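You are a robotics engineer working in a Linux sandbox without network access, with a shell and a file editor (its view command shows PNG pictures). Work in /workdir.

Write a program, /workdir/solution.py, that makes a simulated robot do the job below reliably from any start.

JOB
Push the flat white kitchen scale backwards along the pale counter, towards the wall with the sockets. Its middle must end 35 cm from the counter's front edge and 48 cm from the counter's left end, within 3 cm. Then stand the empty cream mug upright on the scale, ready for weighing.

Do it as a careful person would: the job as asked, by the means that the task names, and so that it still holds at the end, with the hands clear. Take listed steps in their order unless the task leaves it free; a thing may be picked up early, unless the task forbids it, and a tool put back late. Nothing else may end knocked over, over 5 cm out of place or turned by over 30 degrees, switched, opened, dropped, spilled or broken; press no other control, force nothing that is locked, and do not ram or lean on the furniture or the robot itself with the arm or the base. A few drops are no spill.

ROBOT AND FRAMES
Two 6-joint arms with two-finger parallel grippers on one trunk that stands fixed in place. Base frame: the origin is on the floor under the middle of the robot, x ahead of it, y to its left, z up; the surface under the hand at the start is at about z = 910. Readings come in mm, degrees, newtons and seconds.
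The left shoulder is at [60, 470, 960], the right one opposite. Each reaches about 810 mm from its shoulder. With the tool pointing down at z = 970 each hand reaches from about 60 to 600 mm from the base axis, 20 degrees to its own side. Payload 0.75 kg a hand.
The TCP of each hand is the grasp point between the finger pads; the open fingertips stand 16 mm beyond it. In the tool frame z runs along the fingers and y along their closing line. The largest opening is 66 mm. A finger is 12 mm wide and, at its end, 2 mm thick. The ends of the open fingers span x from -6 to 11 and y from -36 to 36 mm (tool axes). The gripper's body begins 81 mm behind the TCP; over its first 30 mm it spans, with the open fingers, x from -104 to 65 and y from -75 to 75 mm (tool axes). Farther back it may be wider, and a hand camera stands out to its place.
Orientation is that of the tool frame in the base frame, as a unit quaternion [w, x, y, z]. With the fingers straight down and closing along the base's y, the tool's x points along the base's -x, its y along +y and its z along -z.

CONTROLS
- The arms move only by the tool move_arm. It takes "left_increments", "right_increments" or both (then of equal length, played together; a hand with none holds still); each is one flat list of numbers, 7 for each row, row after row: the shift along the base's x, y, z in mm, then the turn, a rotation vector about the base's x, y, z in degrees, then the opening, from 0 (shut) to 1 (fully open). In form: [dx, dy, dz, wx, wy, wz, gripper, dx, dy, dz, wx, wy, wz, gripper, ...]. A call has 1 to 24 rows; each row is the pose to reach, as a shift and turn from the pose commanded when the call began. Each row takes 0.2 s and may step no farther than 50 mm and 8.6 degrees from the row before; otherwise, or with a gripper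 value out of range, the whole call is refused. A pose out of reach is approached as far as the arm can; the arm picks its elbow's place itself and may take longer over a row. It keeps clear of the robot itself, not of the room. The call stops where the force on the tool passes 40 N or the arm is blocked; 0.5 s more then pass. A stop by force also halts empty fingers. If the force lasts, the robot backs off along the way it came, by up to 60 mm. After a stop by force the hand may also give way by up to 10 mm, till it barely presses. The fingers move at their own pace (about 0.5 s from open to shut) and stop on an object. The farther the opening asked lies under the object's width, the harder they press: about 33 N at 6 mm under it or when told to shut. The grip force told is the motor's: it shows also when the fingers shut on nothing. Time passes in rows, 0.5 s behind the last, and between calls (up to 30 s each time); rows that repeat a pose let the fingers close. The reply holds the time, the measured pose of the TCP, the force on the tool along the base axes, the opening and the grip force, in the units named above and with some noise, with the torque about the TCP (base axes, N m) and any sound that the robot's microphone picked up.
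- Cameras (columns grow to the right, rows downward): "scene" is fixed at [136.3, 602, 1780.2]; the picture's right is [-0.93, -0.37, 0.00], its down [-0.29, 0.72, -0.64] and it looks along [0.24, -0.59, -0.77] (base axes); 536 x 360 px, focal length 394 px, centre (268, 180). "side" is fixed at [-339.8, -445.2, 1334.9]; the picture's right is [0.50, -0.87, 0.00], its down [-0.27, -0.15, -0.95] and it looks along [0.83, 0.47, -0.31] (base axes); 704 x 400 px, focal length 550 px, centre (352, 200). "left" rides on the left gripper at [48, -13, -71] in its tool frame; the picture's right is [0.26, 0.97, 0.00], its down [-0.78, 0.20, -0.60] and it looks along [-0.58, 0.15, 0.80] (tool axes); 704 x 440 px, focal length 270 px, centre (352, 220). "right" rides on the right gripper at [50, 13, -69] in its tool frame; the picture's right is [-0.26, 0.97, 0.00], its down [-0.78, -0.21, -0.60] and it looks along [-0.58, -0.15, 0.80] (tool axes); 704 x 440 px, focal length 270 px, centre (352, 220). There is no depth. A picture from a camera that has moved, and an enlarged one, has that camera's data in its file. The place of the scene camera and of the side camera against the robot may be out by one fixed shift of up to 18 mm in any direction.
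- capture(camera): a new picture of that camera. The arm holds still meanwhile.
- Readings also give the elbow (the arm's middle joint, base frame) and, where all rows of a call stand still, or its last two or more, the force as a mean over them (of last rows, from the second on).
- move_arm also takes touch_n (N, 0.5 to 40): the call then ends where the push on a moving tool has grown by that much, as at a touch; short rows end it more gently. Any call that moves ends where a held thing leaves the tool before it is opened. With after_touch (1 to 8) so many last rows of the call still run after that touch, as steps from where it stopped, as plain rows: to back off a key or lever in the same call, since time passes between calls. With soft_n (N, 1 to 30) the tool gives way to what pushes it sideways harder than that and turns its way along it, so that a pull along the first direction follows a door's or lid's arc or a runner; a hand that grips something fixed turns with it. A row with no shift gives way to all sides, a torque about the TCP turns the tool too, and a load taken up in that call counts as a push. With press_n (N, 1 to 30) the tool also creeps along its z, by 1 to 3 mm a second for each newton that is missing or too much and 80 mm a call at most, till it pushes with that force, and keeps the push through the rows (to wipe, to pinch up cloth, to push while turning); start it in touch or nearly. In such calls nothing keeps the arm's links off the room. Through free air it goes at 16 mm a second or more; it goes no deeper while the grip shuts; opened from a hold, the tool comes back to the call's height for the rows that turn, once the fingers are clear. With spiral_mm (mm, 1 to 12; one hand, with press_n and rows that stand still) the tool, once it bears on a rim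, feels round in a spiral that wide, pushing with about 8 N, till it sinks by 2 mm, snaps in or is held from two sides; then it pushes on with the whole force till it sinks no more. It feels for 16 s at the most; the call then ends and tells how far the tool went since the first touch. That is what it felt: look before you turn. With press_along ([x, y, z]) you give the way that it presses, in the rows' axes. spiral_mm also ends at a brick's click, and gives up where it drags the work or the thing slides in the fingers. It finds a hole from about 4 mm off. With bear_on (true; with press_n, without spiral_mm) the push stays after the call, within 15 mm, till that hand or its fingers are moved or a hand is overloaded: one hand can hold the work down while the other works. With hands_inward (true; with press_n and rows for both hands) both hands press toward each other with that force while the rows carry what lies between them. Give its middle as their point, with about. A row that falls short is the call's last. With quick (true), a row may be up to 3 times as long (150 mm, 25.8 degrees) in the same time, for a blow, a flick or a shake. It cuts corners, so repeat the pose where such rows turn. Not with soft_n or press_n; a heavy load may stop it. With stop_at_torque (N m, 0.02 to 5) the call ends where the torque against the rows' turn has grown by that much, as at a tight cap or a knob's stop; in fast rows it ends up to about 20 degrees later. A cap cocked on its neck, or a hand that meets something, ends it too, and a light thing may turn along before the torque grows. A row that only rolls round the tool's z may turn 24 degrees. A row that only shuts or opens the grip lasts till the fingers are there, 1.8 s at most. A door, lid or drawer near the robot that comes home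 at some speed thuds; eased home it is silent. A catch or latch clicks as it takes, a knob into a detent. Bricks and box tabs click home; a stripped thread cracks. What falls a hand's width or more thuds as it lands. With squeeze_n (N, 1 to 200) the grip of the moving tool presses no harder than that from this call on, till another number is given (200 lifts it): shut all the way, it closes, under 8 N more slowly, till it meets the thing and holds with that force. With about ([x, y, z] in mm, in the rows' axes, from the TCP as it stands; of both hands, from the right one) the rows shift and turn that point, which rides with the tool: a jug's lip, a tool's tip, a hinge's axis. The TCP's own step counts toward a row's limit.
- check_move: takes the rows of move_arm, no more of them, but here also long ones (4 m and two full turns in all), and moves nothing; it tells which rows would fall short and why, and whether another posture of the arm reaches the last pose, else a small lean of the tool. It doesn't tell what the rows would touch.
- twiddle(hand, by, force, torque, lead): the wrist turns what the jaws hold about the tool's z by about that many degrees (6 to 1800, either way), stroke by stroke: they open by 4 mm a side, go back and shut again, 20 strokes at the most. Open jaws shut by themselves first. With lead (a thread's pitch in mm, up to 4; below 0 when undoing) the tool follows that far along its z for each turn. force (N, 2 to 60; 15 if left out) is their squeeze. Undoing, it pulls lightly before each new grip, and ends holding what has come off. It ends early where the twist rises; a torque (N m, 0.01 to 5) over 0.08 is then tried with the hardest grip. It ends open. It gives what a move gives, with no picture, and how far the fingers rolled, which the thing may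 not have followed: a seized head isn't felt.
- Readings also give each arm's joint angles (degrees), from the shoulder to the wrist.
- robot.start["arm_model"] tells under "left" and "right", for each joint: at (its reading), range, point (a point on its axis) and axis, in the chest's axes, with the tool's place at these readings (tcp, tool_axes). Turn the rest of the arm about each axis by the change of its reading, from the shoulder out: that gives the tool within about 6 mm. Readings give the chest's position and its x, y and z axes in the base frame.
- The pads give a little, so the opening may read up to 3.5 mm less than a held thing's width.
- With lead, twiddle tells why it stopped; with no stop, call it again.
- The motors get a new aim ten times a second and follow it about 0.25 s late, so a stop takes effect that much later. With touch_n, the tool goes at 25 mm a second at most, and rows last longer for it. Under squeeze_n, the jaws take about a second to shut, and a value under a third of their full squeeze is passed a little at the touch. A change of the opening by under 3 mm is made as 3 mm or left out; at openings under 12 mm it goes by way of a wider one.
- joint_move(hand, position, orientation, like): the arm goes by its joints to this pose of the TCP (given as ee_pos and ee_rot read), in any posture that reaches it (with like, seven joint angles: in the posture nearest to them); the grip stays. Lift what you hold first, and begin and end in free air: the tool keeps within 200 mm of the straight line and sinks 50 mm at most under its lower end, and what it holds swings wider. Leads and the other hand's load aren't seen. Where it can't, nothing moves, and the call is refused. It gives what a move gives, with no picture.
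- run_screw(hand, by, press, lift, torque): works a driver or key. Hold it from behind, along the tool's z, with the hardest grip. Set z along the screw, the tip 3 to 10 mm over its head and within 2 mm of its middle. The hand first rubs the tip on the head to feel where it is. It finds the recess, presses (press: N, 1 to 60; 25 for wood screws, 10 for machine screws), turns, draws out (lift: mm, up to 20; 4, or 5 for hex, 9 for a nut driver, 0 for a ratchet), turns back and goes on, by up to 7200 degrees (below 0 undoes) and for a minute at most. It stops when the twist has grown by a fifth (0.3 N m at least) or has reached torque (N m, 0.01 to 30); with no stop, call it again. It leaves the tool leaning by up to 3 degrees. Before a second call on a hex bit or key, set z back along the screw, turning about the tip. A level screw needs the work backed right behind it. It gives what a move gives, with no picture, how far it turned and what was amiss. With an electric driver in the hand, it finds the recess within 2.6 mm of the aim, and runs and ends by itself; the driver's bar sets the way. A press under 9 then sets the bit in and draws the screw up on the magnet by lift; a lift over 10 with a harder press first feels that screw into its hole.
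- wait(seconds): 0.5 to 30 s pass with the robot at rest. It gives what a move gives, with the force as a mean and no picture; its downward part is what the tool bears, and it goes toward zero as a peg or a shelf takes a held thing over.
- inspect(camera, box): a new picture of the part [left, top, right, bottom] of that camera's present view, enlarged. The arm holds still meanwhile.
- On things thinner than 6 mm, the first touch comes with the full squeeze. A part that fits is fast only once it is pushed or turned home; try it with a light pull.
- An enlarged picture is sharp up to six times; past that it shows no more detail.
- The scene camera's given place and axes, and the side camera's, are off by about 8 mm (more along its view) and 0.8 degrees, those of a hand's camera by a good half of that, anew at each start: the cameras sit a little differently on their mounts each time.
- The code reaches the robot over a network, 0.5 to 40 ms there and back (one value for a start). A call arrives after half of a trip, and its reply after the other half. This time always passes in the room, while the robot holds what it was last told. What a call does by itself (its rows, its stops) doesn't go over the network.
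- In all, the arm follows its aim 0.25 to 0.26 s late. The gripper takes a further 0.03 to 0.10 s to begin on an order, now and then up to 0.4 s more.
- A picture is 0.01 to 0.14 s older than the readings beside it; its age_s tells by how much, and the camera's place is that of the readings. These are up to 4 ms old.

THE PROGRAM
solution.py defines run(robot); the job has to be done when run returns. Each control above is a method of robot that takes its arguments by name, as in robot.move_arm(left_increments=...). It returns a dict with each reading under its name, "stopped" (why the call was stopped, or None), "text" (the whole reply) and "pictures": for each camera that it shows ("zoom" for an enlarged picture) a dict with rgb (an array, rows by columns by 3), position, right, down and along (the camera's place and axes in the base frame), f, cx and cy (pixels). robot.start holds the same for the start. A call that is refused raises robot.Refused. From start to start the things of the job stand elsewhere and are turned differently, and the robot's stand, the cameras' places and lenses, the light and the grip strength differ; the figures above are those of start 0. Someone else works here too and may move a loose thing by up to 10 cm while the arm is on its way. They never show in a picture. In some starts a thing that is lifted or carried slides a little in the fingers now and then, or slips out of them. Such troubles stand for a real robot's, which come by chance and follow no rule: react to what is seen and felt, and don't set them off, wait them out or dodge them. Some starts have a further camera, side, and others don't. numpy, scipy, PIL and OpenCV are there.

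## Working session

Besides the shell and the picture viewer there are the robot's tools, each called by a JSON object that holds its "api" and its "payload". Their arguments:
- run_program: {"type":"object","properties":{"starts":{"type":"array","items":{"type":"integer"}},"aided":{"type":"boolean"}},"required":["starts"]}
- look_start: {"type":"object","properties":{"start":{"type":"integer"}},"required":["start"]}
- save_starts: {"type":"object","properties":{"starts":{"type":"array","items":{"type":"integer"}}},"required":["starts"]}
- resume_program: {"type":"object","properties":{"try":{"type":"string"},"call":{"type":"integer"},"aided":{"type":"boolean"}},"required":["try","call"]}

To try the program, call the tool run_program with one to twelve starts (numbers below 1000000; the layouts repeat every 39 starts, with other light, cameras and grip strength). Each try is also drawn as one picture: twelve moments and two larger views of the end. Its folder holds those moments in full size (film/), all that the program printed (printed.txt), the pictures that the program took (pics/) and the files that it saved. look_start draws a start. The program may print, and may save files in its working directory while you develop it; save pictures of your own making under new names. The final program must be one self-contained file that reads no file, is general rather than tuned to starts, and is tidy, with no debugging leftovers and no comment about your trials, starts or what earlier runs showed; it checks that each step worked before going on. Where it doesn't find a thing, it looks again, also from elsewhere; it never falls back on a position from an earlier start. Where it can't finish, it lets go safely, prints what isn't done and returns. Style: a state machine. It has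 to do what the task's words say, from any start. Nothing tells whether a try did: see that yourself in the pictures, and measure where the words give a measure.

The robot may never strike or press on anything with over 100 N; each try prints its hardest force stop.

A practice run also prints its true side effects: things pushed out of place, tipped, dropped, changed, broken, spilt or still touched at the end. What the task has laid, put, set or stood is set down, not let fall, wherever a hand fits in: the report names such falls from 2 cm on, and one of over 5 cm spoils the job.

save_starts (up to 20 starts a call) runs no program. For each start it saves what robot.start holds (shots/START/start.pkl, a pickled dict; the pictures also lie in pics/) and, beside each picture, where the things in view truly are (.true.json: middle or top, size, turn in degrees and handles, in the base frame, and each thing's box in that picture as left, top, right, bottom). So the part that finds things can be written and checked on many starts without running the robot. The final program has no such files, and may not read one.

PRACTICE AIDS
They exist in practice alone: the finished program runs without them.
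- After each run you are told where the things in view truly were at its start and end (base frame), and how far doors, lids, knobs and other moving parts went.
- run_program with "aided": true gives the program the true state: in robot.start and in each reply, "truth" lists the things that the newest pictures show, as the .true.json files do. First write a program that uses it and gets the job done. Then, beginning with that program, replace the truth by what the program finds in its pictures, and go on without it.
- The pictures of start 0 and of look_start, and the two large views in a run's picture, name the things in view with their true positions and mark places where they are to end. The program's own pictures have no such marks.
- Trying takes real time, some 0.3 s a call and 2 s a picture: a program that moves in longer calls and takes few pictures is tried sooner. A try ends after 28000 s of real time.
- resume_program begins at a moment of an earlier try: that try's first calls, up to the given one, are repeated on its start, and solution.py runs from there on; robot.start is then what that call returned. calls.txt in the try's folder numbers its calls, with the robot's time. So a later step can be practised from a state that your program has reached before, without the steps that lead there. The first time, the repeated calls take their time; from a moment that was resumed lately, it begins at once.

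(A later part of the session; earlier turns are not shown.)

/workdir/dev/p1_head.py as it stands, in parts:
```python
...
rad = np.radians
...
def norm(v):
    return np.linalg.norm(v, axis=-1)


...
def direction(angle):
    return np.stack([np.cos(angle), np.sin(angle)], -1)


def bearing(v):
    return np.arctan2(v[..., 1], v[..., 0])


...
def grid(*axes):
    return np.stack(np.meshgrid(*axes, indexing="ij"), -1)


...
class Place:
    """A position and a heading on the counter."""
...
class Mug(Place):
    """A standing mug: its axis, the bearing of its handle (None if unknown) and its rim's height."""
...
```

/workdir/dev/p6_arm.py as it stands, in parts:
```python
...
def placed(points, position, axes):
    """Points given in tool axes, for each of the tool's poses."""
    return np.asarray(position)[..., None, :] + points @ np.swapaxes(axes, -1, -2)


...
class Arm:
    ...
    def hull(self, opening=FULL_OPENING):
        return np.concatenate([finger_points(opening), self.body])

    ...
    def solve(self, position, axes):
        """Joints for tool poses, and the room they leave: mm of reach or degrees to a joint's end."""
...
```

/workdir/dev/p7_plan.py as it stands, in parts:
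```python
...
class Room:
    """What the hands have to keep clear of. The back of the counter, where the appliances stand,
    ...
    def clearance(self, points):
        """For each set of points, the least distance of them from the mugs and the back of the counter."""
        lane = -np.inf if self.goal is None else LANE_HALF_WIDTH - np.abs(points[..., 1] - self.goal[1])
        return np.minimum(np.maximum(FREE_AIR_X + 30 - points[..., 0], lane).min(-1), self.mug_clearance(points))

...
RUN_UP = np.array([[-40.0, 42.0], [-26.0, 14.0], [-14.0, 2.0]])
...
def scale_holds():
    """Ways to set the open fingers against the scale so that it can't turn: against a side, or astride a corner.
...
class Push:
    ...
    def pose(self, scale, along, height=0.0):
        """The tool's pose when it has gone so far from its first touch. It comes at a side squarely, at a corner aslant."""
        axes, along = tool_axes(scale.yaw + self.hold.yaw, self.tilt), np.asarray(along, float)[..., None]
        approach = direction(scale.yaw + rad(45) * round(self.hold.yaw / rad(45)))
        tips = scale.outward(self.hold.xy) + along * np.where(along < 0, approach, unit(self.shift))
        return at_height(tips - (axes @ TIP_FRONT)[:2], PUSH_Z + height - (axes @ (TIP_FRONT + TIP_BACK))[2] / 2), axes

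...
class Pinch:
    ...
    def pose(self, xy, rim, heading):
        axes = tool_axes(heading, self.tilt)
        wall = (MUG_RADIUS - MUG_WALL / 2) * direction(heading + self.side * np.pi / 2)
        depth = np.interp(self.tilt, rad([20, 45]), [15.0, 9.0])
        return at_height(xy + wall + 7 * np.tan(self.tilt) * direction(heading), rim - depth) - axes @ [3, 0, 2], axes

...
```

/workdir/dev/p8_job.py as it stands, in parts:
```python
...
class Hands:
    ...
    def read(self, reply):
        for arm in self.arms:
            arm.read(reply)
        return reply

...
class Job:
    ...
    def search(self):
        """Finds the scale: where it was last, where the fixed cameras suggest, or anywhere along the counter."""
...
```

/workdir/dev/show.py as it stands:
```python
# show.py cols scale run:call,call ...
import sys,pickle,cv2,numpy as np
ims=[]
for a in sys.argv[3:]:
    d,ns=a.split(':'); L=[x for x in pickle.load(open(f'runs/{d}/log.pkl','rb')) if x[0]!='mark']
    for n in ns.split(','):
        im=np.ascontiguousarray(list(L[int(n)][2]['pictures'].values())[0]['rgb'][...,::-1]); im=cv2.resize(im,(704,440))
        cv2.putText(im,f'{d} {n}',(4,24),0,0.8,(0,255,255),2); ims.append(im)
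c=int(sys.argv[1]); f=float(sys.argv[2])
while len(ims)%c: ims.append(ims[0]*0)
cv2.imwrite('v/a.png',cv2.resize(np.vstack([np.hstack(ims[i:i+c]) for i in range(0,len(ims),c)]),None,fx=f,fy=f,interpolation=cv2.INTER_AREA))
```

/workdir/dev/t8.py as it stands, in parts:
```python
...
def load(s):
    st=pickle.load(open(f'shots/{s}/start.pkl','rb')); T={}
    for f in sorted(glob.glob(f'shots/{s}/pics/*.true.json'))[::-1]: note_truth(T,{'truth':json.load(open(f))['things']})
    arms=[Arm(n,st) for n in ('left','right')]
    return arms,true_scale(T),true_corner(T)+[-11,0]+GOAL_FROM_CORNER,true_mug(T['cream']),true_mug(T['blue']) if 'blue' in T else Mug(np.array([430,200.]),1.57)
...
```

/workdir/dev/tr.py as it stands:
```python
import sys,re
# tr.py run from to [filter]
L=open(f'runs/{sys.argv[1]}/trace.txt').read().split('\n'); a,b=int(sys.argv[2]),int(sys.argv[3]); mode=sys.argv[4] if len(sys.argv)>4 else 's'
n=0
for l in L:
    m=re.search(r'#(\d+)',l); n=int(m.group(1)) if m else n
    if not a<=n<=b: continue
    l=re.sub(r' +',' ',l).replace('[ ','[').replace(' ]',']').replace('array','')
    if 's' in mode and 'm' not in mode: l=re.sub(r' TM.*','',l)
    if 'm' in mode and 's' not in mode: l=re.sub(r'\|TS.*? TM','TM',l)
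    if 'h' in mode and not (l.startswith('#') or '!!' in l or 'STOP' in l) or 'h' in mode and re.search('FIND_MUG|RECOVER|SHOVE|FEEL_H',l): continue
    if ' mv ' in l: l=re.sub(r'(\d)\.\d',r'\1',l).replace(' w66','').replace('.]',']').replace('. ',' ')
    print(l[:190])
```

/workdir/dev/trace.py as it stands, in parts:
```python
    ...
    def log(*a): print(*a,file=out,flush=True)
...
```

```bash
cd /workdir && cat > dev/t35.py <<'EOF'
exec(open('dev/t8.py').read().split("if __name__")[0])
arms,S,G,M,B=load(0)
T={}
for f in sorted(glob.glob('shots/3/pics/*.true.json')):
    for t in json.load(open(f))['things']: T[t['name']]=t
for n,t in T.items(): print(n,t['centre'] if 'centre' in t else '',t.get('size'),t.get('yaw'))
def why(S,G,mugs):
    room=Room(G,mugs); print('S',S.xy,'wanted',G-S.xy,np.degrees(bearing(G-S.xy)))
    for hold,way in scale_holds():
        way+=S.yaw; L=(G-S.xy)@direction(way)
        if L<10: continue
        shift=L*direction(way); out=f'h{np.degrees(hold.yaw):.0f} L{L:.0f}:'
        along=np.linspace(0,L,2+int(L/20)); st=np.concatenate([RUN_UP,grid(np.append(along[:-1:2],along[-1]),[0.0])[:,0]])
        for arm in arms:
            out+=' '+arm.name[0]
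            for tilt in rad([0,12,24,36,42]):
                p=Push(arm,hold,tilt,shift); P,A=p.pose(S,*st.T); j,sp=arm.solve(P,A)
                out+=f' {sp.min():.0f}/{np.degrees(np.abs(j[:,5]).max()):.0f}/{room.clearance(placed(arm.hull(),P,A)).min():.0f}'
        print(out)
why(Place(np.array([489.,-345.6]),rad(-0.6)),np.array([629.6,-181.7]),(Mug(np.array([344.,-48]),rad(-87)),))
why(Place(np.array([578.,-107.4]),0.0),np.array([630.,-141]),(Mug(np.array([340.,68]),rad(166)),Mug(np.array([514.,235]),1.57)))
EOF
python3 dev/t35.py
```

```text
kitchen scale [398.0, -190.0, 919.0] [170.0, 220.0, 18.0] -90.0
tea counter worktop  [1492.0, 596.0] -90.0
mug [430.0, 233.0, 957.0] [116.0, 78.0, 95.0] 90.0
teaspoon [370.0, -450.0, 917.0] [140.0, 29.0, 14.0] 90.0
kitchen scale tare button [312.0, -245.0, 929.0] None None
electric cooking pot heat dial [553.0, -460.0, 962.0] None None
dial [380.0, -620.0, 958.0] None None
electric cooking pot lid [683.0, -460.0, 1125.0] [240.0, 236.0, 63.0] -90.0
kitchen timer [380.0, -620.0, 927.0] [62.0, 62.0, 34.0] -90.0
electric cooking pot [683.0, -460.0, 1005.0] [300.0, 236.0, 190.0] -90.0
kettle lid [671.0, 185.0, 1125.0] None None
kettle switch [573.0, 133.0, 948.0] None None
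kettle [670.0, 157.0, 1024.0] [219.0, 156.0, 196.0] -90.0
kettle base [670.0, 188.0, 921.0] [179.0, 179.0, 23.0] -90.0
S [ 489.  -345.6] wanted [140.6 163.9] 49.3756822894757
h0 L139: l -345/71/-12 -323/71/-12 -302/73/-12 -283/75/13 -274/76/29 r 103/25/-12 128/32/-12 89/44/-12 51/67/13 34/84/29
h90 L165: l -451/155/-15 -491/155/-15 -527/153/-15 -558/151/-15 -572/149/-15 r 100/90/-15 118/98/-15 127/106/-15 121/114/-15 114/118/-15
h30 L187: l -368/101/-50 -377/101/-52 -384/100/-40 -391/100/-38 -394/99/-34 r 52/22/-50 94/28/-52 87/38/-40 48/59/-38 32/78/-34
h36 L194: l -371/107/-45 -384/106/-46 -396/106/-47 -406/104/-37 -411/104/-33 r 45/28/-45 86/36/-46 93/48/-47 59/71/-37 47/87/-33
h42 L201: l -374/112/-35 -391/112/-42 -407/111/-42 -421/109/-42 -427/108/-41 r 39/35/-35 78/44/-42 100/57/-42 71/80/-42 61/94/-41
h48 L207: l -378/118/-27 -398/118/-34 -418/117/-36 -435/114/-37 -442/113/-36 r 35/41/-27 73/51/-34 107/66/-36 83/88/-37 74/100/-36
h54 L212: l -381/124/-22 -405/124/-19 -428/122/-28 -448/120/-32 -457/118/-31 r 35/48/-22 71/59/-19 108/74/-28 95/94/-32 87/105/-31
h60 L215: l -384/130/-9 -412/130/-16 -438/128/-19 -461/125/-24 -471/123/-28 r 38/55/-9 73/66/-16 107/81/-19 106/99/-24 99/109/-28
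h-30 L74: l -292/37/-4 -255/37/18 -217/40/36 -183/44/39 -167/46/34 r 139/65/-4 153/76/18 138/88/36 129/103/39 130/111/34
h-36 L60: l -284/30/2 -244/31/21 -205/33/44 -168/37/35 -151/39/26 r 149/71/2 159/82/21 147/94/44 144/107/35 147/114/26
h-42 L43: l -272/24/21 -231/25/39 -190/26/57 -151/29/37 -133/32/26 r 153/77/21 159/88/39 157/99/56 151/111/37 145/116/26
h-48 L23: l -257/18/43 -214/18/59 -171/20/62 -131/22/44 -112/24/34 r 152/83/43 154/93/57 149/104/46 139/114/37 133/119/34
S [ 578.  -107.4] wanted [ 52.  -33.6] -32.8686789333675
h0 L52: l -151/58/65 -124/58/65 -98/60/65 -73/64/62 -62/66/61 r -3/45/65 31/50/65 65/59/65 97/74/62 111/84/61
h-90 L34: l -151/49/-28 -120/50/-58 -89/52/-58 -61/56/-71 -48/58/-79 r -139/133/-48 -168/133/-58 -194/131/-58 -218/128/-71 -228/126/-79
h30 L37: l -195/89/60 -195/89/57 -194/90/63 -194/90/61 -194/91/62 r 22/6/60 66/7/57 102/9/63 47/15/61 19/24/62
h36 L34: l -198/95/55 -202/95/57 -206/95/58 -210/95/55 -211/95/55 r 24/1/55 67/2/57 102/2/58 45/3/55 16/5/55
h42 L30: l -202/101/55 -210/101/52 -218/101/53 -225/100/48 -228/100/49 r 26/8/55 70/9/52 104/12/53 48/19/48 22/30/49
h48 L24: l -205/107/49 -218/107/48 -230/106/47 -240/105/43 -245/104/43 r 30/14/49 73/17/48 107/22/47 56/34/43 34/49/43
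h54 L19: l -209/113/51 -225/113/41 -241/112/40 -255/110/38 -261/109/35 r 35/21/51 77/24/41 112/31/40 67/47/38 49/62/35
h60 L13: l -212/119/53 -233/119/37 -252/117/32 -269/115/31 -277/113/29 r 41/27/53 80/31/37 119/40/32 80/57/31 66/71/29
h-30 L60: l -137/21/20 -95/22/16 -53/26/16 -13/35/4 6/43/1 r -42/79/20 -27/79/16 -14/81/16 -6/87/0 -2/91/0
h-36 L61: l -140/15/20 -97/15/17 -53/18/11 -12/26/2 8/32/0 r -42/85/20 -32/85/17 -25/85/11 -21/87/1 -20/87/0
h-42 L62: l -143/9/17 -98/9/14 -54/11/8 -12/15/2 8/19/0 r -41/91/17 -36/91/14 -37/91/8 -37/91/5 -37/92/2
h-48 L62: l -144/2/17 -100/2/9 -55/3/10 -12/4/1 8/5/0 r -40/96/17 -44/97/9 -49/96/10 -53/96/4 -55/96/4
h-54 L62: l -145/5/12 -100/5/11 -56/6/5 -13/8/-1 7/10/-1 r -43/103/12 -52/102/11 -61/102/5 -68/101/-1 -72/101/-1
h-60 L61: l -143/11/10 -100/11/6 -56/13/0 -14/19/-0 5/24/-5 r -46/109/10 -59/108/6 -72/107/0 -83/106/-0 -88/105/-5
```

```bash
cd /workdir && python3 dev/tr.py 013_start50 13 52 s | cut -c1-170; python3 dev/tr.py 013_start52 114 133 m | cut -c1-170;  python3 dev/tr.py 013_start42 153 163 m | cut -c1-170
```

```text
 #13 pic left |TS[467. -107.]0 d[4. -17.3]0.1
#13 26s CHOOSE miss[160.2 -20.8] others[] |TS[467. -107.]0 d[4. -17.3]0.1
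#13 26s PUSH right hold0 tilt18 shift[160.7 -5.5] |TS[467. -107.]0 d[4. -17.3]0.1
 #14 mv l at[267 481 1141] err[-3 1 1] F[4 -0 6] w65 
 #15 mv r at[322 -126 1072] err[-4 3 -2] F[-7 -13 -5] w65 
 #16 mv r at[328 -131 1061] err[0 -1 -3] F[1 3 6] w65 
 #17 pic right |TS[467. -107.]0 d[4. -17.3]0.1
 trust r dP[0. 0. 1.9] dA[-0.2 0.7 -2.3] tw[-0.2 0.7 -2.3] tcp[0. 0. 1.9] calTrue
 #18 mv r at[312 -111 976] err[-1 -0 1] F[0 1 6] w65 
 #19 pic right |TS[467. -107.]0 d[3.8 -3.5]0.1
#19 38s FEEL_HEIGHT |TS[467. -107.]0 d[3.8 -2.5]0.1
 #20 mv r at[326 -110 950] err[0 -1 -1] F[-3 -3 3] w65 
 #21 pic right |TS[467. -107.]0 d[3.8 -2.5]0.1
 #22 mv r at[324 -107 940] err[-1 1 1] F[2 0 6] w65 
 #23 mv r at[328 -111 932] err[2 -1 -0] F[1 3 5] w65 
 #24 mv r at[328 -111 930] err[2 -1 3] F[0 4 14] w65 
 #25 mv r at[328 -111 930] err[2 -1 10] F[-3 1 24] w65 
 #26 mv r at[328 -111 930] err[0 -0 0] F[-2 3 12] w65 
 #27 mv r at[327 -108 959] err[1 1 0] F[0 0 -8] w65 
#27 46s SHOVE |TS[467. -107.]0 d[4.8 -1.5]0.1
 #28 mv r at[315 -108 976] err[0 -0 1] F[1 -0 -8] w65 
 #29 pic right |TS[467. -107.]0 d[4.8 -1.5]0.1
 #30 mv r at[325 -110 945] err[0 -2 -1] F[0 2 6] w65 
 #31 pic right |TS[467. -107.]0 d[0.8 -1.5]0.1
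 #32 mv r at[337 -106 936] err[0 2 1] F[-8 -11 0] w65 
 #33 mv r at[350 -108 933] err[-0 -0 -0] F[-9 -13 -0] w65 
 #34 pic right |TS[467. -107.]0 d[0.8 -1.5]0.1
 #35 mv r at[372 -108 932] err[-5 0 -1] F[-12 -12 -0] w65 
 #36 pic right |TS[488. -106.]0 d[1. -3.2]0.1
 #37 mv r at[405 -111 932] err[1 -1 -1] F[-13 -11 -0] w65 
 #38 pic right |TS[521. -103.]0 d[1.4 -7.3]0.1
 #39 mv r at[432 -111 933] err[1 0 -0] F[-15 -13 -3] w65 
 #40 pic right |TS[548. -101.]0 d[1.1 -10.2]0.1
 #41 mv r at[457 -112 932] err[-0 -0 -1] F[-16 -13 -2] w65 
 #42 pic right |TS[574. -98.]0 d[0.6 -14.1]0.1
 #43 mv r at[450 -112 955] err[2 -0 -0] F[1 -1 -8] w65 
 #44 mv r at[426 -112 980] err[-1 -0 -1] F[13 16 0] w65 
#44 60s SURVEY |TS[574. -98.]0 d[0.6 -14.1]0.1
 #48 pic left |TS[574. -98.]0 d[0.6 -14.1]0.1
 trust l dP[0. 0. -7.9] dA[3.7 3.3 -0.9] tw[-1.2 3.2 -1.7] tcp[0. 0. 2.3] calTrue
#48 70s FIND_MUG |TS[574. -98.]0 d[4. -9.4]0.3
 #50 pic left |TS[574. -98.]0 d[4. -9.4]0.3
 #52 pic left |TS[574. -98.]0 d[4. -9.4]0.3
#52 76s CHOOSE miss[52.1 -33.5] others[([514. , 234.9])] |TS[574. -98.]0 d[4. -9.4]0.3
#52 76s PICK_UP right s-1 t33 h72 turn-54 to[578. -107.4]1023.0 |TS[574. -98.]0 d[4. -9.4]0.3
 #114 pic left TM[415.8 71.] z910.0 t0 d[-10.8 -2.5]3
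 trust l dP[0. -0. 0.4] dA[-0.8 0.1 1.3] tw[1.8 -1.5 1.3] tcp[0. -0. -4.5] calTrue
#114 176s FIND_MUG TM[415.8 71.] z910.0 t0 d[-0.8 0.2]-9
#114 176s CHOOSE miss[-3.7 -7.4] others[([521.5, 251.2])] TM[415.8 71.] z910.0 t0 d[-0.8 0.2]-9
#114 176s PICK_UP right s1 t45 h42 turn0 to[631.2 -122.5]1023.0 TM[415.8 71.] z910.0 t0 d[-0.8 0.2]-9
 #115 mv l at[267 481 1138] err[-2 1 -1] F[11 -0 7] 
 #116 mv r at[347 65 1069] err[-12 7 -10] F[-8 -19 -5] BIG sag[1 -0 0 -1 -1 1] 
 #117 pic right TM[415.8 71.] z910.0 t0 d[-0.8 0.2]-9
 trust r dP[0. 0. 2.8] dA[1.8 3.3 -0.] tw[1.8 3.3 0.] tcp[0. 0. 2.8] calTrue
 #118 mv r at[391 93 1041] err[1 -0 -0] F[-10 -22 -4] 
 #119 pic right TM[415.8 71.] z910.0 t0 d[0.7 -3.]-9
 trust r dP[0. 0. -2.7] dA[0.1 -0.9 -0.] tw[1.9 2.4 0.] tcp[0. 0. 0.1] calTrue
 #120 mv r at[398 101 997] err[0 -1 -2] F[0 2 6] 
#121 198s CARRY TM[414.8 73.] z908.0 t2 d[2.5 -3.4]-9
 #122 mv r at[395 103 1009] err[-2 1 -6] F[-11 -25 -8] w6 
 #123 mv r at[401 101 1014] err[2 -0 -2] F[1 -1 -11] w6 
 #124 mv r at[395 104 1013] err[-2 2 -3] F[13 30 2] w6 
 #125 pic right TM[417.3 82.2] z917.0 t7 d[0. -12.7]-16
 #126 mv r at[450 51 1027] err[-1 -2 -2] F[15 26 0] w5 
 #127 pic right TM[476.3 30.2] z927.0 t10 d[-25.6 9.3]-16
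 #128 mv r at[493 17 1042] err[2 -0 1] F[19 26 2] w5 
 #129 pic right TM[520.3 -3.8] z942.0 t11 d[-22.8 1.2]-16
 #130 mv r at[533 -17 1047] err[1 0 6] F[-1 -0 0] w0 STOP stopped in row 4 (right hand): the held thing left the tool; the comma
 !! Setback('the mug slipped out')
#130 206s RECOVER TM[546.2 16.] z910.0 t0 d[-8.7 -54.6]-25
 #132 mv r at[526 -21 1109] err[0 3 19] F[1 2 -6] w65 BIG sag[0 -1 -0 -1 -0 1] 
#132 210s SURVEY TM[546.2 16.] z910.0 t0 d[-8.7 -54.6]-25
 #153 mv r at[501 -202 983] err[-0 0 1] F[14 8 -0] 
#153 207s SURVEY TM[302.6 31.7] z910.0 t0 d[7.4 0.9]0
 #158 pic left TM[302.6 31.7] z910.0 t0 d[7.4 0.9]0
 trust l dP[0. 0. -7.] dA[0.6 -1.8 -2.6] tw[-3.6 -0.4 -0.5] tcp[0. -0. -3.1] calTrue
#158 221s FIND_MUG TM[302.6 31.7] z910.0 t0 d[7.4 0.9]0
 #160 pic left TM[302.6 31.7] z910.0 t0 d[7.4 0.9]0
 #162 pic left TM[302.6 31.7] z910.0 t0 d[7.4 0.9]0
#162 228s CHOOSE miss[-1. 4.9] others[([298. , 31.8]), ([437.5, 221.])] TM[302.6 31.7] z910.0 t0 d[7.4 6.3]-3
```

```bash
cd /workdir && python3 dev/show.py 3 0.6 013_start50:34,38,42 013_start39:17,21,23 ; cat dev/t26.py | head -30; python3 dev/t26.py 011 012 013 | cut -c1-150
```

```text
import sys,re,glob,numpy as np
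for f in sorted(sum([glob.glob(f'runs/{r}_*/trace.txt') for r in sys.argv[1:]],[])):
    L=open(f).read().replace('[ ','[').split('\n'); st=None; out=[]
    for l in L:
        if l.startswith('#'):
            if st=='SHOVE' and len(seq)>3:
                p=np.array(seq[2:]); d=p[-1]-p[0]; h=np.radians(abs(hold)); gap=66*np.array([np.sin(h),np.cos(h)])
                neutral=np.sign(hold)*np.degrees(np.arctan2(85-gap[1],110-gap[0])) if 0<abs(hold)<80 else hold
                H=np.array(hand[3:]); dh=H[min(len(H)-3,20)]-H[0]; way=np.degrees(np.arctan2(sh[1],sh[0]))-p[0,2]
                print(f.split('/')[1][:12].ljust(12),arm[0],f'hold{hold:4.0f} t{tilt} off{way-neutral:5.1f} len{np.hypot(*sh):4.0f} err',(d[:2]-sh).round(),'yaw',' '.join(f'{y-p[0,2]:.0f}' for y in p[1:,2]))
            st=l.split()[2]; seq=[]; hand=[]
            m=re.search(r'PUSH (\w+) hold(\S+) tilt(\d+) shift\[(.*?)\]',l)
            if m: arm,hold,tilt,sh=m.group(1),float(m.group(2)),m.group(3),np.array(m.group(4).split(),float)
        elif st=='SHOVE':
            m=re.search(r'TS\[(.*?)\](-?\d+)',l)
            if m: seq.append([*map(float,m.group(1).split()),float(m.group(2))])
            m=re.search(r' at\[(.*?)\]',l)
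            if m: hand.append(list(map(float,m.group(1).split())))
011_start1   l hold -60 t30 off  0.6 len 148 err [ 1. -1.] yaw 1 1 0 1 0 1
011_start1   r hold   0 t18 off -2.2 len  74 err [-2.  7.] yaw 2 2 2
011_start11  r hold -36 t0 off -1.9 len  49 err [-7. -0.] yaw -1 -1
011_start11  r hold   0 t12 off -0.7 len 119 err [-7.  0.] yaw 1 1 0 1
011_start14  l hold   0 t12 off  0.3 len 133 err [-5. -4.] yaw -3 -3 -3 -2 -2
011_start14  r hold  30 t36 off  1.4 len 137 err [ 3. -3.] yaw -1 -2 -3 -4 -4
011_start17  r hold  30 t36 off  0.4 len  69 err [-9. -6.] yaw -1 -1 -1
011_start3   r hold  30 t12 off  0.7 len 183 err [-11.   2.] yaw 0 1 0 1 1 1 2
011_start3   r hold   0 t18 off -2.4 len  65 err [1. 5.] yaw 2 2 2
011_start7   r hold  54 t12 off  0.4 len 165 err [-11.  -8.] yaw -1 -1 -2 -3 -3 -4
011_start7   r hold   0 t12 off -0.1 len  47 err [-16.   6.] yaw 0 2
011_start7   r hold   0 t12 off  2.1 len  50 err [-17.   4.] yaw 0 1
012_start10  r hold   0 t12 off -0.4 len 233 err [2. 2.] yaw 2 2 1 1 1 1 1 0
012_start12  r hold  54 t6 off  2.2 len 246 err [ 7. -0.] yaw -2 -3 -5 -6 -7 -7 -6 -6 -6
012_start13  l hold -60 t24 off  0.2 len  86 err [2. 3.] yaw 2 3 2
012_start13  r hold   0 t12 off -2.1 len 121 err [-48.   9.] yaw 0 0 0
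012_start13  r hold -30 t36 off  2.3 len  48 err [ 4. -5.] yaw -1 -1
012_start15  r hold  54 t12 off  0.4 len 177 err [-108.  -96.] yaw 0 -2
012_start15  r hold  42 t6 off  1.9 len 194 err [-4.  2.] yaw 1 1 2 3 3 3 4
012_start19  r hold  60 t12 off  0.4 len 193 err [  4. -16.] yaw 0 -1 -2 -3 -4 -6 -7
012_start19  r hold  30 t12 off -0.5 len  67 err [-0. -5.] yaw 0 -1 -2
012_start2   l hold -48 t30 off  0.4 len 124 err [-0. -1.] yaw 1 0 0 1 1
012_start2   r hold   0 t12 off -1.1 len 105 err [-4.  4.] yaw 0 1 1 0
012_start4   r hold   0 t12 off  2.2 len 163 err [2. 1.] yaw 0 0 1 0 0 0
012_start5   r hold  30 t12 off  0.3 len 112 err [  1. -12.] yaw -2 -5 -7 -8
012_start5   r hold   0 t12 off -0.4 len  67 err [-0.  4.] yaw 1 1 0
012_start5   r hold  30 t12 off -2.1 len  83 err [-2. -2.] yaw -1 0 -2
012_start6   r hold  30 t12 off  2.5 len 188 err [  6. -18.] yaw -2 -5 -8 -9 -10 -12 -12
012_start7   r hold  36 t12 off  2.7 len 225 err [  6. -23.] yaw -2 -6 -9 -11 -13 -16 -18 -20
012_start8   r hold -30 t12 off  0.7 len 151 err [1. 0.] yaw 0 -1 1 0 0 0
012_start8   r hold   0 t12 off  0.7 len 109 err [0. 2.] yaw 0 0 0 0
012_start9   r hold  30 t12 off -0.1 len 163 err [ 0. -9.] yaw -1 -2 -3 -4 -4 -5
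012_start9   r hold   0 t12 off -0.1 len  34 err [2. 3.] yaw 0 0
012_start9   r hold  30 t12 off -1.9 len  28 err [-3. -2.] yaw -1
013_start40  l hold -60 t30 off  0.6 len 147 err [-2.  5.] yaw 0 -1 -1 0 0
013_start40  r hold   0 t18 off -2.8 len  81 err [-4.  8.] yaw 1 1 1
013_start42  r hold  54 t12 off  0.3 len 199 err [-136. -112.] yaw 0 -1
013_start42  r hold  36 t6 off  1.6 len 153 err [-75. -34.] yaw -1 -2 -4
013_start42  r hold  42 t12 off  1.4 len  72 err [ 0. -5.] yaw -1 -3 -4
013_start42  r hold  48 t12 off  1.6 len  60 err [-0. -3.] yaw -1 -2 -3
013_start43  r hold  30 t12 off -0.7 len  39 err [-36. -13.] yaw 0 0
013_start43  r hold  30 t12 off -0.0 len 106 err [  2. -14.] yaw -2 -5 -7 -10
013_start43  r hold   0 t12 off  0.1 len  32 err [1. 4.] yaw 1 2
013_start43  r hold  30 t12 off -2.6 len  84 err [-1. -7.] yaw -2 -3 -4
013_start45  r hold  30 t12 off -0.6 len 194 err [  4. -10.] yaw -3 -3 -5 -6 -7 -7 -8
013_start45  r hold  48 t12 off  2.2 len  57 err [-2. -1.] yaw -2 -2
013_start46  r hold  54 t12 off -0.1 len 164 err [ 3. -4.] yaw -1 -3 -5 -5 -5 -5
013_start46  r hold   0 t18 off  2.1 len  71 err [1. 2.] yaw 1 1 1
013_start50  r hold   0 t18 off -2.0 len 161 err [-54.  14.] yaw 0 0 0 0
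013_start52  l hold -48 t30 off  0.6 len 111 err [0. 2.] yaw 1 0 1 1
013_start52  r hold   0 t18 off -2.0 len  93 err [3. 8.] yaw 0 0 0 0
013_start53  r hold  54 t18 off  0.5 len 164 err [-2. -6.] yaw -1 -1 -1 -1 -2 -2
013_start53  l hold   0 t24 off  2.3 len 111 err [-1.  3.] yaw -1 -1 0 0
013_start55  r hold  30 t12 off -2.3 len 156 err [  3. -16.] yaw -1 -3 -5 -7 -9 -11
013_start55  r hold  48 t12 off  2.6 len  62 err [-5. -3.] yaw 1 0 0
013_start56  r hold  30 t36 off  1.2 len  72 err [-68. -24.] yaw 0 0 0
013_start56  l hold -60 t6 off  0.1 len  83 err [ 0. -1.] yaw 1 1 0
013_start56  l hold   0 t24 off  1.9 len  46 err [-3. -1.] yaw 0 0
013_start57  r hold  30 t12 off  0.8 len 202 err [ 0. -8.] yaw -1 -2 -3 -4 -5 -6 -6
013_start57  r hold   0 t12 off  0.3 len  37 err [1. 6.] yaw 0 2
013_start57  r hold   0 t18 off  2.7 len  28 err [-4.  6.] yaw 1Traceback (most recent call last):
  File "/workdir/dev/show.py", line 7, in <module>
    im=np.ascontiguousarray(list(L[int(n)][2]['pictures'].values())[0]['rgb'][...,::-1]); im=cv2.resize(im,(704,440))
                            ~~~~~~~~~~~~~~~~~~~~~~~~~~~~~~~~~~~~~~~^^^
IndexError: list index out of range
```

View /workdir/v/a.png

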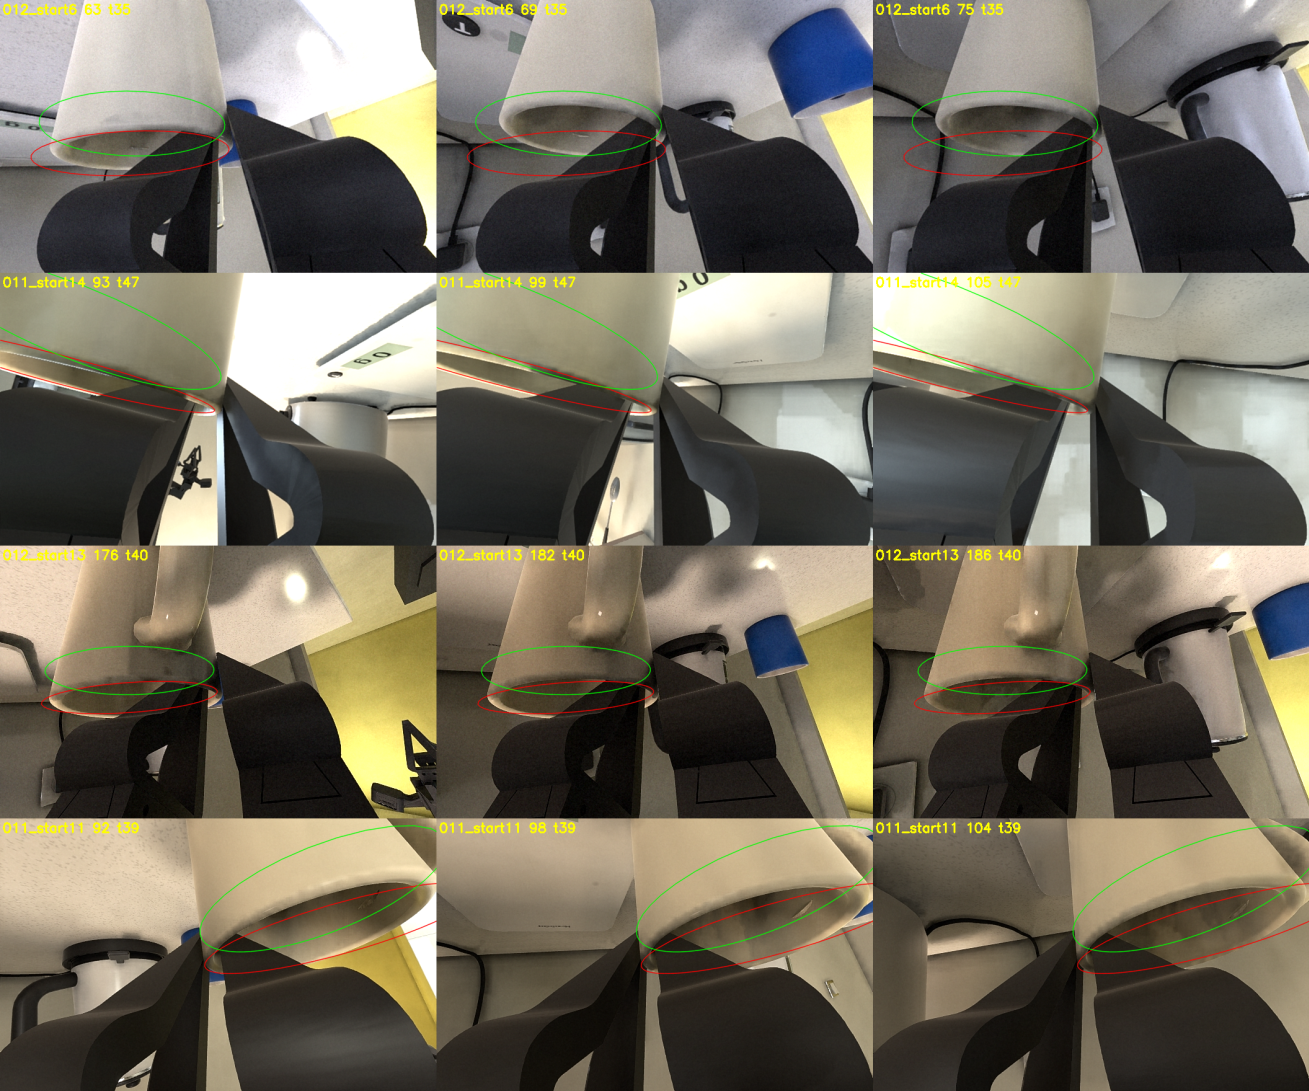

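```bash
cd /workdir && python3 dev/tr.py 013_start39 13 24 s | cut -c1-150; python3 dev/show.py 3 0.6 013_start50:34,38,42
```

```text
 #13 pic left |TS[484. -253.]0 d[0.1 -2.]0.4
#13 24s CHOOSE miss[142.8 76.6] others[] |TS[484. -253.]0 d[0.1 -2.]0.4
#13 24s PUSH right hold42 tilt0 shift[89.9 48.2] |TS[484. -253.]0 d[0.1 -2.]0.4
 #14 mv l at[268 479 1147] err[-1 -1 7] F[-7 0 -13] 
 #15 mv r at[324 -330 1070] err[3 1 -1] F[-9 -5 -5] 
 #16 mv r at[318 -333 1030] err[-3 -1 -1] F[11 5 5] 
 #17 pic right |TS[484. -253.]0 d[0.1 -2.]0.4
 trust r dP[-0. 0. 3.1] dA[-2.8 1.3 -1.9] tw[-2.8 1.3 -1.9] tcp[-0. 0. 3.1] calTrue
 #18 mv r at[366 -343 975] err[-1 -2 0] F[1 1 5] 
 #19 pic right |TS[485. -316.]-1 d[-0.3 65.3]1.4
 !! Setback("the scale isn't before the fingers")
#19 34s RECOVER |TS[485. -316.]-1 d[-0.3 65.3]1.4
#19 34s SURVEY |TS[485. -316.]-1 d[-0.3 65.3]1.4
 #23 pic left |TS[486. -340.]-1 d[-1.3 89.3]1.4
 trust l dP[-0. 0. -0.1] dA[-0.4 -0.2 -0.5] tw[0.2 -1.9 -1.4] tcp[-0. -0. -4.3] calTrue
#23 42s FIND_MUG |TS[486. -340.]-1 d[3.2 -5.6]0.4
#23 42s CHOOSE miss[140.4 163.9] others[([493. , 199.6])] |TS[486. -340.]-1 d[3.2 -5.6]0.4
#23 42s PICK_UP right s1 t9 h12 turn0 to[489.2 -345.6]1023.0 |TS[486. -340.]-1 d[3.2 -5.6]0.4
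 #24 mv l at[266 481 1140] err[-3 1 0] F[12 0 9] 
```

View /workdir/v/a.png

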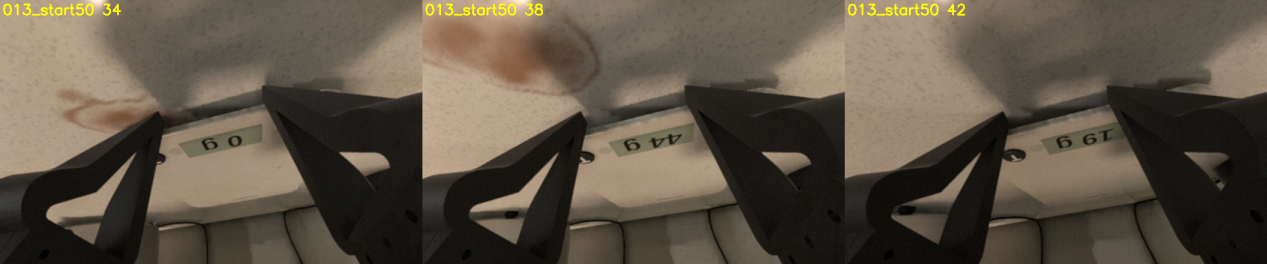

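```bash
cd /workdir && cat dev/jump.py; python3 dev/jump.py 010 011 012 013 | cut -c1-200; python3 - <<'EOF'
exec(open('dev/t8.py').read().split("if __name__")[0])
for s in range(20):
    arms,S,G,M,B=load(s); print(s,S.xy,G,(M.xy-[0,G[1]]).round(),round(np.degrees(M.yaw)),(B.xy-[0,G[1]]).round())
print(arms[0].hand,arms[0].upper,arms[0].fore,np.degrees(arms[0].limits))
EOF
```

```text
exec(open('dev/data.py').read())
for d in sys.argv[1:]:
    L=[x for x in pickle.load(open(f'runs/{d}/log.pkl','rb')) if x[0]!='mark']; T={}; last={}
    for n,(f,k,r) in enumerate(L):
        note_truth(T,r)
        for name in ('kitchen scale','cream','blue'):
            if name not in T: continue
            c=np.array(T[name]['centre'])
            if name in last and norm(c-last[name])>3 and 'left_ee_pos' in r:
                mv=max(norm(np.array(r[a+'_ee_pos'])-prev[a+'_ee_pos']) for a in('left','right'))
                if norm(c-last[name])>mv+8: print(d,n,f,round(r['clock']),name,last[name],c,T[name]['yaw'],'hands',[(np.array(r[a+'_ee_pos'])-c).round() for a in('left','right')],list(r.get('pictures',{})))
            last[name]=c
        if 'left_ee_pos' in r: prev=r
0 [ 484. -253.] [ 627. -180.] [342. 136.] -89 [491. 379.]
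1 [443. -26.] [ 627. -130.] [415. 264.] -165 [500. 379.]
2 [416. -60.] [ 627. -130.] [413. 268.] -21 [481. 379.]
3 [ 398. -190.] [ 627. -130.] [303. 162.] -24 [430. 344.]
4 [ 462. -140.] [ 627. -130.] [357. 272.] -138 [383. 379.]
5 [ 370. -165.] [ 627. -130.] [324. 191.] 7 [430. 296.]
6 [ 451. -201.] [ 627. -130.] [331.  95.] -8 [430. 265.]
7 [ 425. -230.] [ 627. -130.] [330. 209.] -69 [356. 379.]
8 [370. -79.] [ 627. -130.] [490. 252.] 148 [430. 407.]
9 [ 408. -232.] [ 627. -180.] [415. 210.] 31 [369. 379.]
10 [ 392. -124.] [ 627. -130.] [454. 250.] -121 [375. 379.]
11 [ 467. -107.] [ 627. -130.] [338. 212.] 166 [509. 379.]
12 [ 363. -270.] [ 627. -180.] [354. 140.] -163 [382. 379.]
13 [439. -67.] [ 627. -130.] [456. 225.] -165 [521. 379.]
14 [366.  29.] [627.  70.] [362. 133.] -180 [430. 281.]
15 [ 422. -290.] [ 627. -180.] [373. 204.] -33 [394. 379.]
16 [ 419. -239.] [ 627. -180.] [407. 111.] 149 [430. 380.]
17 [559.  47.] [627.  70.] [302. 160.] -30 [478. 379.]
18 [ 370. -198.] [ 627. -130.] [309. 153.] 69 [430. 267.]
19 [ 417. -313.] [ 627. -180.] [340. 166.] 12 [430. 301.]
199.70763630867998 305.85828417749303 300.01694952118953 [[-175.  175.]
 [-104.   70.]
 [   2.  178.]
 [-175.  175.]
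 [  10.  126.]
 [-175.  175.]]Traceback (most recent call last):
  File "/workdir/dev/jump.py", line 3, in <module>
    L=[x for x in pickle.load(open(f'runs/{d}/log.pkl','rb')) if x[0]!='mark']; T={}; last={}
                              ~~~~^^^^^^^^^^^^^^^^^^^^^^^^^^
FileNotFoundError: [Errno 2] No such file or directory: 'runs/010/log.pkl'
```

View /workdir/runs/013_start39/film.png

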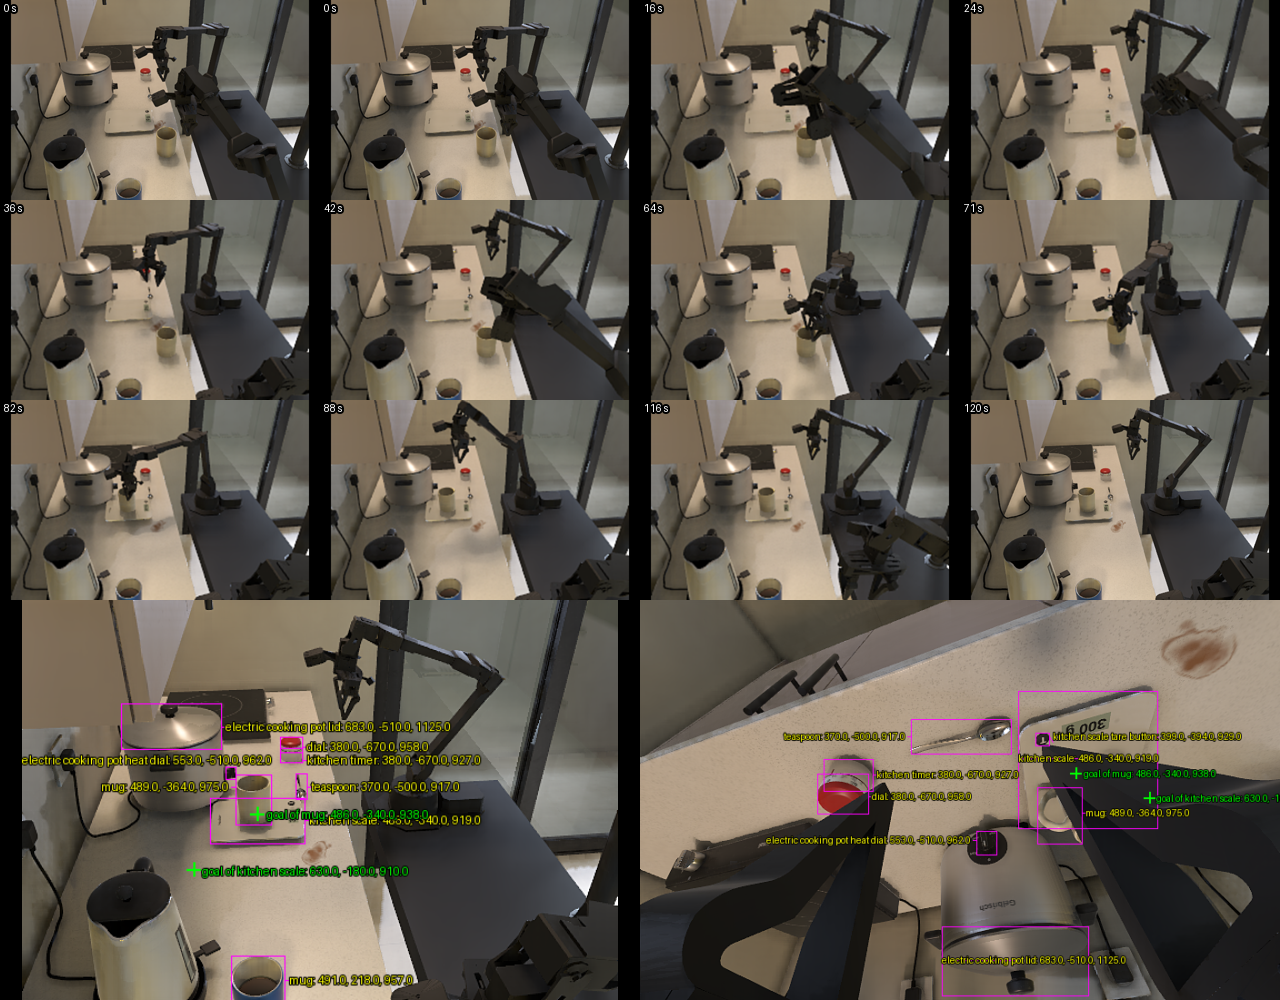

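```bash
cd /workdir && cat > dev/t36.py <<'EOF'
import sys,re,glob,numpy as np
for f in sorted(glob.glob('runs/0*_*/trace.txt')):
    L=re.sub(r'\[ +','[',open(f).read()).split('\n'); st=None; last={}; J={}
    for l in L:
        if l.startswith('#'): st=l.split()[2]
        for key,busy in (('TS',('SHOVE',)),('TM',('CARRY','SET_DOWN'))):
            m=re.search(key+r'\[(.*?)\](-?\d+)?',l)
            if m:
                p=np.array(m.group(1).split(),float)
                if key in last and np.linalg.norm(p-last[key])>15 and st not in busy and not (l.startswith('#') and prev in busy):
                    J.setdefault(key,[last[key],p,st,m.group(2)]); J[key][1]=p if np.linalg.norm(last[key]-J[key][1])<1 else J[key][1]
                last[key]=p
        if l.startswith('#'): prev=st
    for k,(a,b,st,y) in J.items(): print(f.split('/')[1],k,a,b,b-a,round(np.linalg.norm(b-a)),st,y)
EOF
python3 dev/t36.py; ls runs | grep -c '^01[0-3]'
```

```text
010_start3 TS [ 402. -186.] [ 434. -149.] [32. 37.] 49 SURVEY 0
012_start12 TS [ 363. -270.] [ 434. -332.] [ 71. -62.] 94 PUSH -2
012_start15 TM [373.1  24.3] [431.7  45.8] [58.6 21.5] 62 PICK_UP None
012_start9 TM [414.7  30.2] [479.7  -9.8] [ 65. -40.] 76 PICK_UP None
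013_start39 TS [ 484. -253.] [ 486. -340.] [  2. -87.] 87 PUSH -1
013_start40 TM [415.4 133.9] [473.3 124.2] [57.9 -9.7] 59 PICK_UP None
013_start42 TS [ 398. -190.] [ 393. -249.] [ -5. -59.] 59 PUSH 0
013_start43 TS [ 462. -140.] [ 409. -168.] [-53. -28.] 60 PUSH 0
013_start45 TS [ 451. -201.] [ 388. -178.] [-63.  23.] 67 PUSH -10
013_start52 TM [456.4  94.9] [392.4 165.9] [-64.  71.] 96 PICK_UP None
013_start53 TS [366.  29.] [393. -34.] [ 27. -63.] 69 FEEL_HEIGHT 1
013_start56 TS [559.  47.] [523. 130.] [-36.  83.] 90 PUSH 0
013_start57 TM [309.2  23.3] [336.8 -68.6] [ 27.6 -91.9] 96 PICK_UP None
36
```

```bash
cd /workdir && python3 dev/tr.py 013_start42 38 53 s | cut -c1-130; python3 dev/tr.py 013_start42 74 86 s | cut -c1-130; python3 dev/tr.py 013_start43 0 400 s | grep -B8 -A2 STOP | cut -c1-130 | head -40; python3 - <<'EOF'
import pickle
L=[x for x in pickle.load(open('/workdir/runs/013_start42/log.pkl','rb')) if x[0]!='mark']
print(L[47][2]['text'][:900])
EOF
```

```text
 #38 mv r at[290 -337 933] err[-0 0 -0] F[-0 -2 13] w65 
 #39 mv r at[292 -336 960] err[2 0 1] F[0 1 -9] 
#39 70s SHOVE |TS[392. -252.]0 d[3.7 4.4]0.3
 #40 mv r at[282 -346 976] err[0 0 1] F[1 2 -8] 
 #41 pic right |TS[392. -252.]0 d[3.7 4.4]0.3
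 #42 mv r at[284 -341 945] err[-3 -1 -2] F[0 -1 6] 
 #43 pic right |TS[392. -252.]0 d[-0.5 0.2]0.3
 #44 mv r at[297 -332 937] err[1 0 1] F[-10 -4 -0] 
 #45 mv r at[305 -322 933] err[0 0 -0] F[-9 -6 -0] 
 #46 pic right |TS[392. -252.]0 d[-0.4 -0.4]0.3
 #47 mv r at[312 -317 932] err[-14 -12 -1] F[8 5 5] BIG sag[1 0 0 -1 -1 1] STOP stopped in row 4 (right hand): the force on the to
 #48 pic right |TS[399. -246.]0 d[-0.6 -0.8]0.3
 #49 mv r at[323 -307 931] err[-25 -20 -3] F[10 6 2] BIG sag[1 0 0 -1 -1 1] STOP stopped in row 4 (right hand): the force on the t
 #50 pic right |TS[410. -237.]-1 d[-0.4 -0.6]1.3
 #51 mv r at[345 -285 931] err[-25 -16 -5] F[10 5 5] BIG sag[1 0 0 -1 -1 1] STOP stopped in row 6 (right hand): the force on the t
 #52 mv r at[341 -292 953] err[0 3 -2] F[-0 1 -9] 
 #53 mv r at[326 -311 982] err[-0 -2 0] F[-0 2 -9] 
#53 82s SURVEY |TS[433. -215.]-1 d[0.8 -2.6]1.3
 #74 mv r at[315 -293 947] err[-1 -0 -0] F[1 0 7] 
 #75 pic right |TS[433. -215.]-1 d[-2.7 -1.]-0.1
 #76 mv r at[327 -283 936] err[1 1 0] F[-8 -6 0] 
 #77 mv r at[335 -275 933] err[-0 0 -0] F[-10 -8 -2] 
 #78 pic right |TS[433. -215.]-1 d[-2.7 -1.4]-0.1
 #79 mv r at[355 -264 933] err[-3 -0 -0] F[-14 -8 1] 
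 #80 pic right |TS[451. -205.]-2 d[-0.5 -2.2]0.9
 #81 mv r at[376 -256 933] err[-5 -2 -0] F[6 4 3] STOP stopped in row 5 (right hand): the force on the tool passed its limit 
 #82 pic right |TS[473. -197.]-3 d[-1.8 -0.8]1.9
 #83 mv r at[398 -242 933] err[-6 1 -2] F[11 8 4] STOP stopped in row 5 (right hand): the force on the tool passed its limit 
 #84 pic right |TS[497. -186.]-5 d[-2. -0.9]3.9
 #85 mv r at[407 -237 932] err[-21 -4 -3] F[9 6 3] BIG sag[0 0 -0 -0 -1 1] STOP stopped in row 3 (right hand): the force on the to
 #86 mv r at[405 -243 953] err[3 5 -2] F[0 0 -8] 
 #13 pic right |TS[462. -140.]0 d[1.4 6.]0.3
 trust r dP[0. 0. 3.4] dA[-1.8 2. -0.6] tw[-1.8 2. -0.6] tcp[0. 0. 3.4] calTrue
 #14 mv r at[336 -225 977] err[0 -0 1] F[-9 -6 -2] w65 
 #15 pic right |TS[430. -157.]0 d[32.2 20.5]0.3
#15 28s FEEL_HEIGHT |TS[430. -157.]0 d[28.1 18.7]0.3
 #16 mv r at[338 -219 949] err[-2 -1 -1] F[-3 -3 6] w65 
 #17 pic right |TS[409. -168.]0 d[49.1 29.7]0.3
 #18 mv r at[339 -219 949] err[-1 -1 10] F[-8 -6 30] w65 
 #19 mv r at[339 -219 950] err[-1 -1 16] F[-4 -1 3] w65 BIG sag[0 1 -0 -0 -1 0] STOP stopped in row 3 (right hand): the force on t
 #20 mv r at[341 -218 950] err[0 -0 21] F[-0 -0 -5] w65 BIG sag[0 1 -0 -0 -1 0] STOP stopped in row 3 (right hand): the force on t
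 #21 mv r at[342 -217 949] err[2 0 27] F[0 1 4] w65 BIG sag[0 1 -0 -0 -1 0] STOP stopped in row 4 (right hand): the force on the t
 #22 mv r at[343 -216 950] err[1 0 0] F[-16 -14 24] w65 
 #23 mv r at[347 -212 949] err[6 5 -9] F[1 0 -8] w65 
clock: 75.9
left_ee_pos: [266.1, 481.2, 1132.4]
left_ee_rot: [0.095, 0.015, 0.995, 0.019]
left_force: [1.2, 1.8, 3.1]
left_moment: [-0.1, 0.2, -0.06]
left_width: 66.0
left_grip_force: 0.0
left_joint angles: [-1.4, -34.2, 0.0, 107.4, -1.7, 95.8, -3.5]
left_elbow: [-59.0, 467.0, 1242.3]
right_ee_pos: [312.3, -317.0, 934.8]
right_ee_rot: [0.089, -0.456, 0.882, 0.083]
right_force: [8.6, 5.9, 5.8]
right_moment: [-0.21, 0.04, 0.09]
right_width: 66.0
right_grip_force: 0.0
right_joint angles: [24.5, -12.6, 0.0, 129.8, 12.5, 53.5, -36.8]
right_elbow: [53.1, -473.0, 1266.0]
right joints allow a turn about the tool's z of: [210.0, -130.0]
chest position: [-0.1, 0.2, 960.3]
chest axes: [[1.0, 0.0, 0.0001], [0.0, 1.0, 0.0], [-0.0001, 0.0, 1.0]]
stops so far: 1, the hardest at 40 N
stopped in row 4 (right hand): the force on the tool passed its limit at 40 N (the readings are from after the stop); the
```

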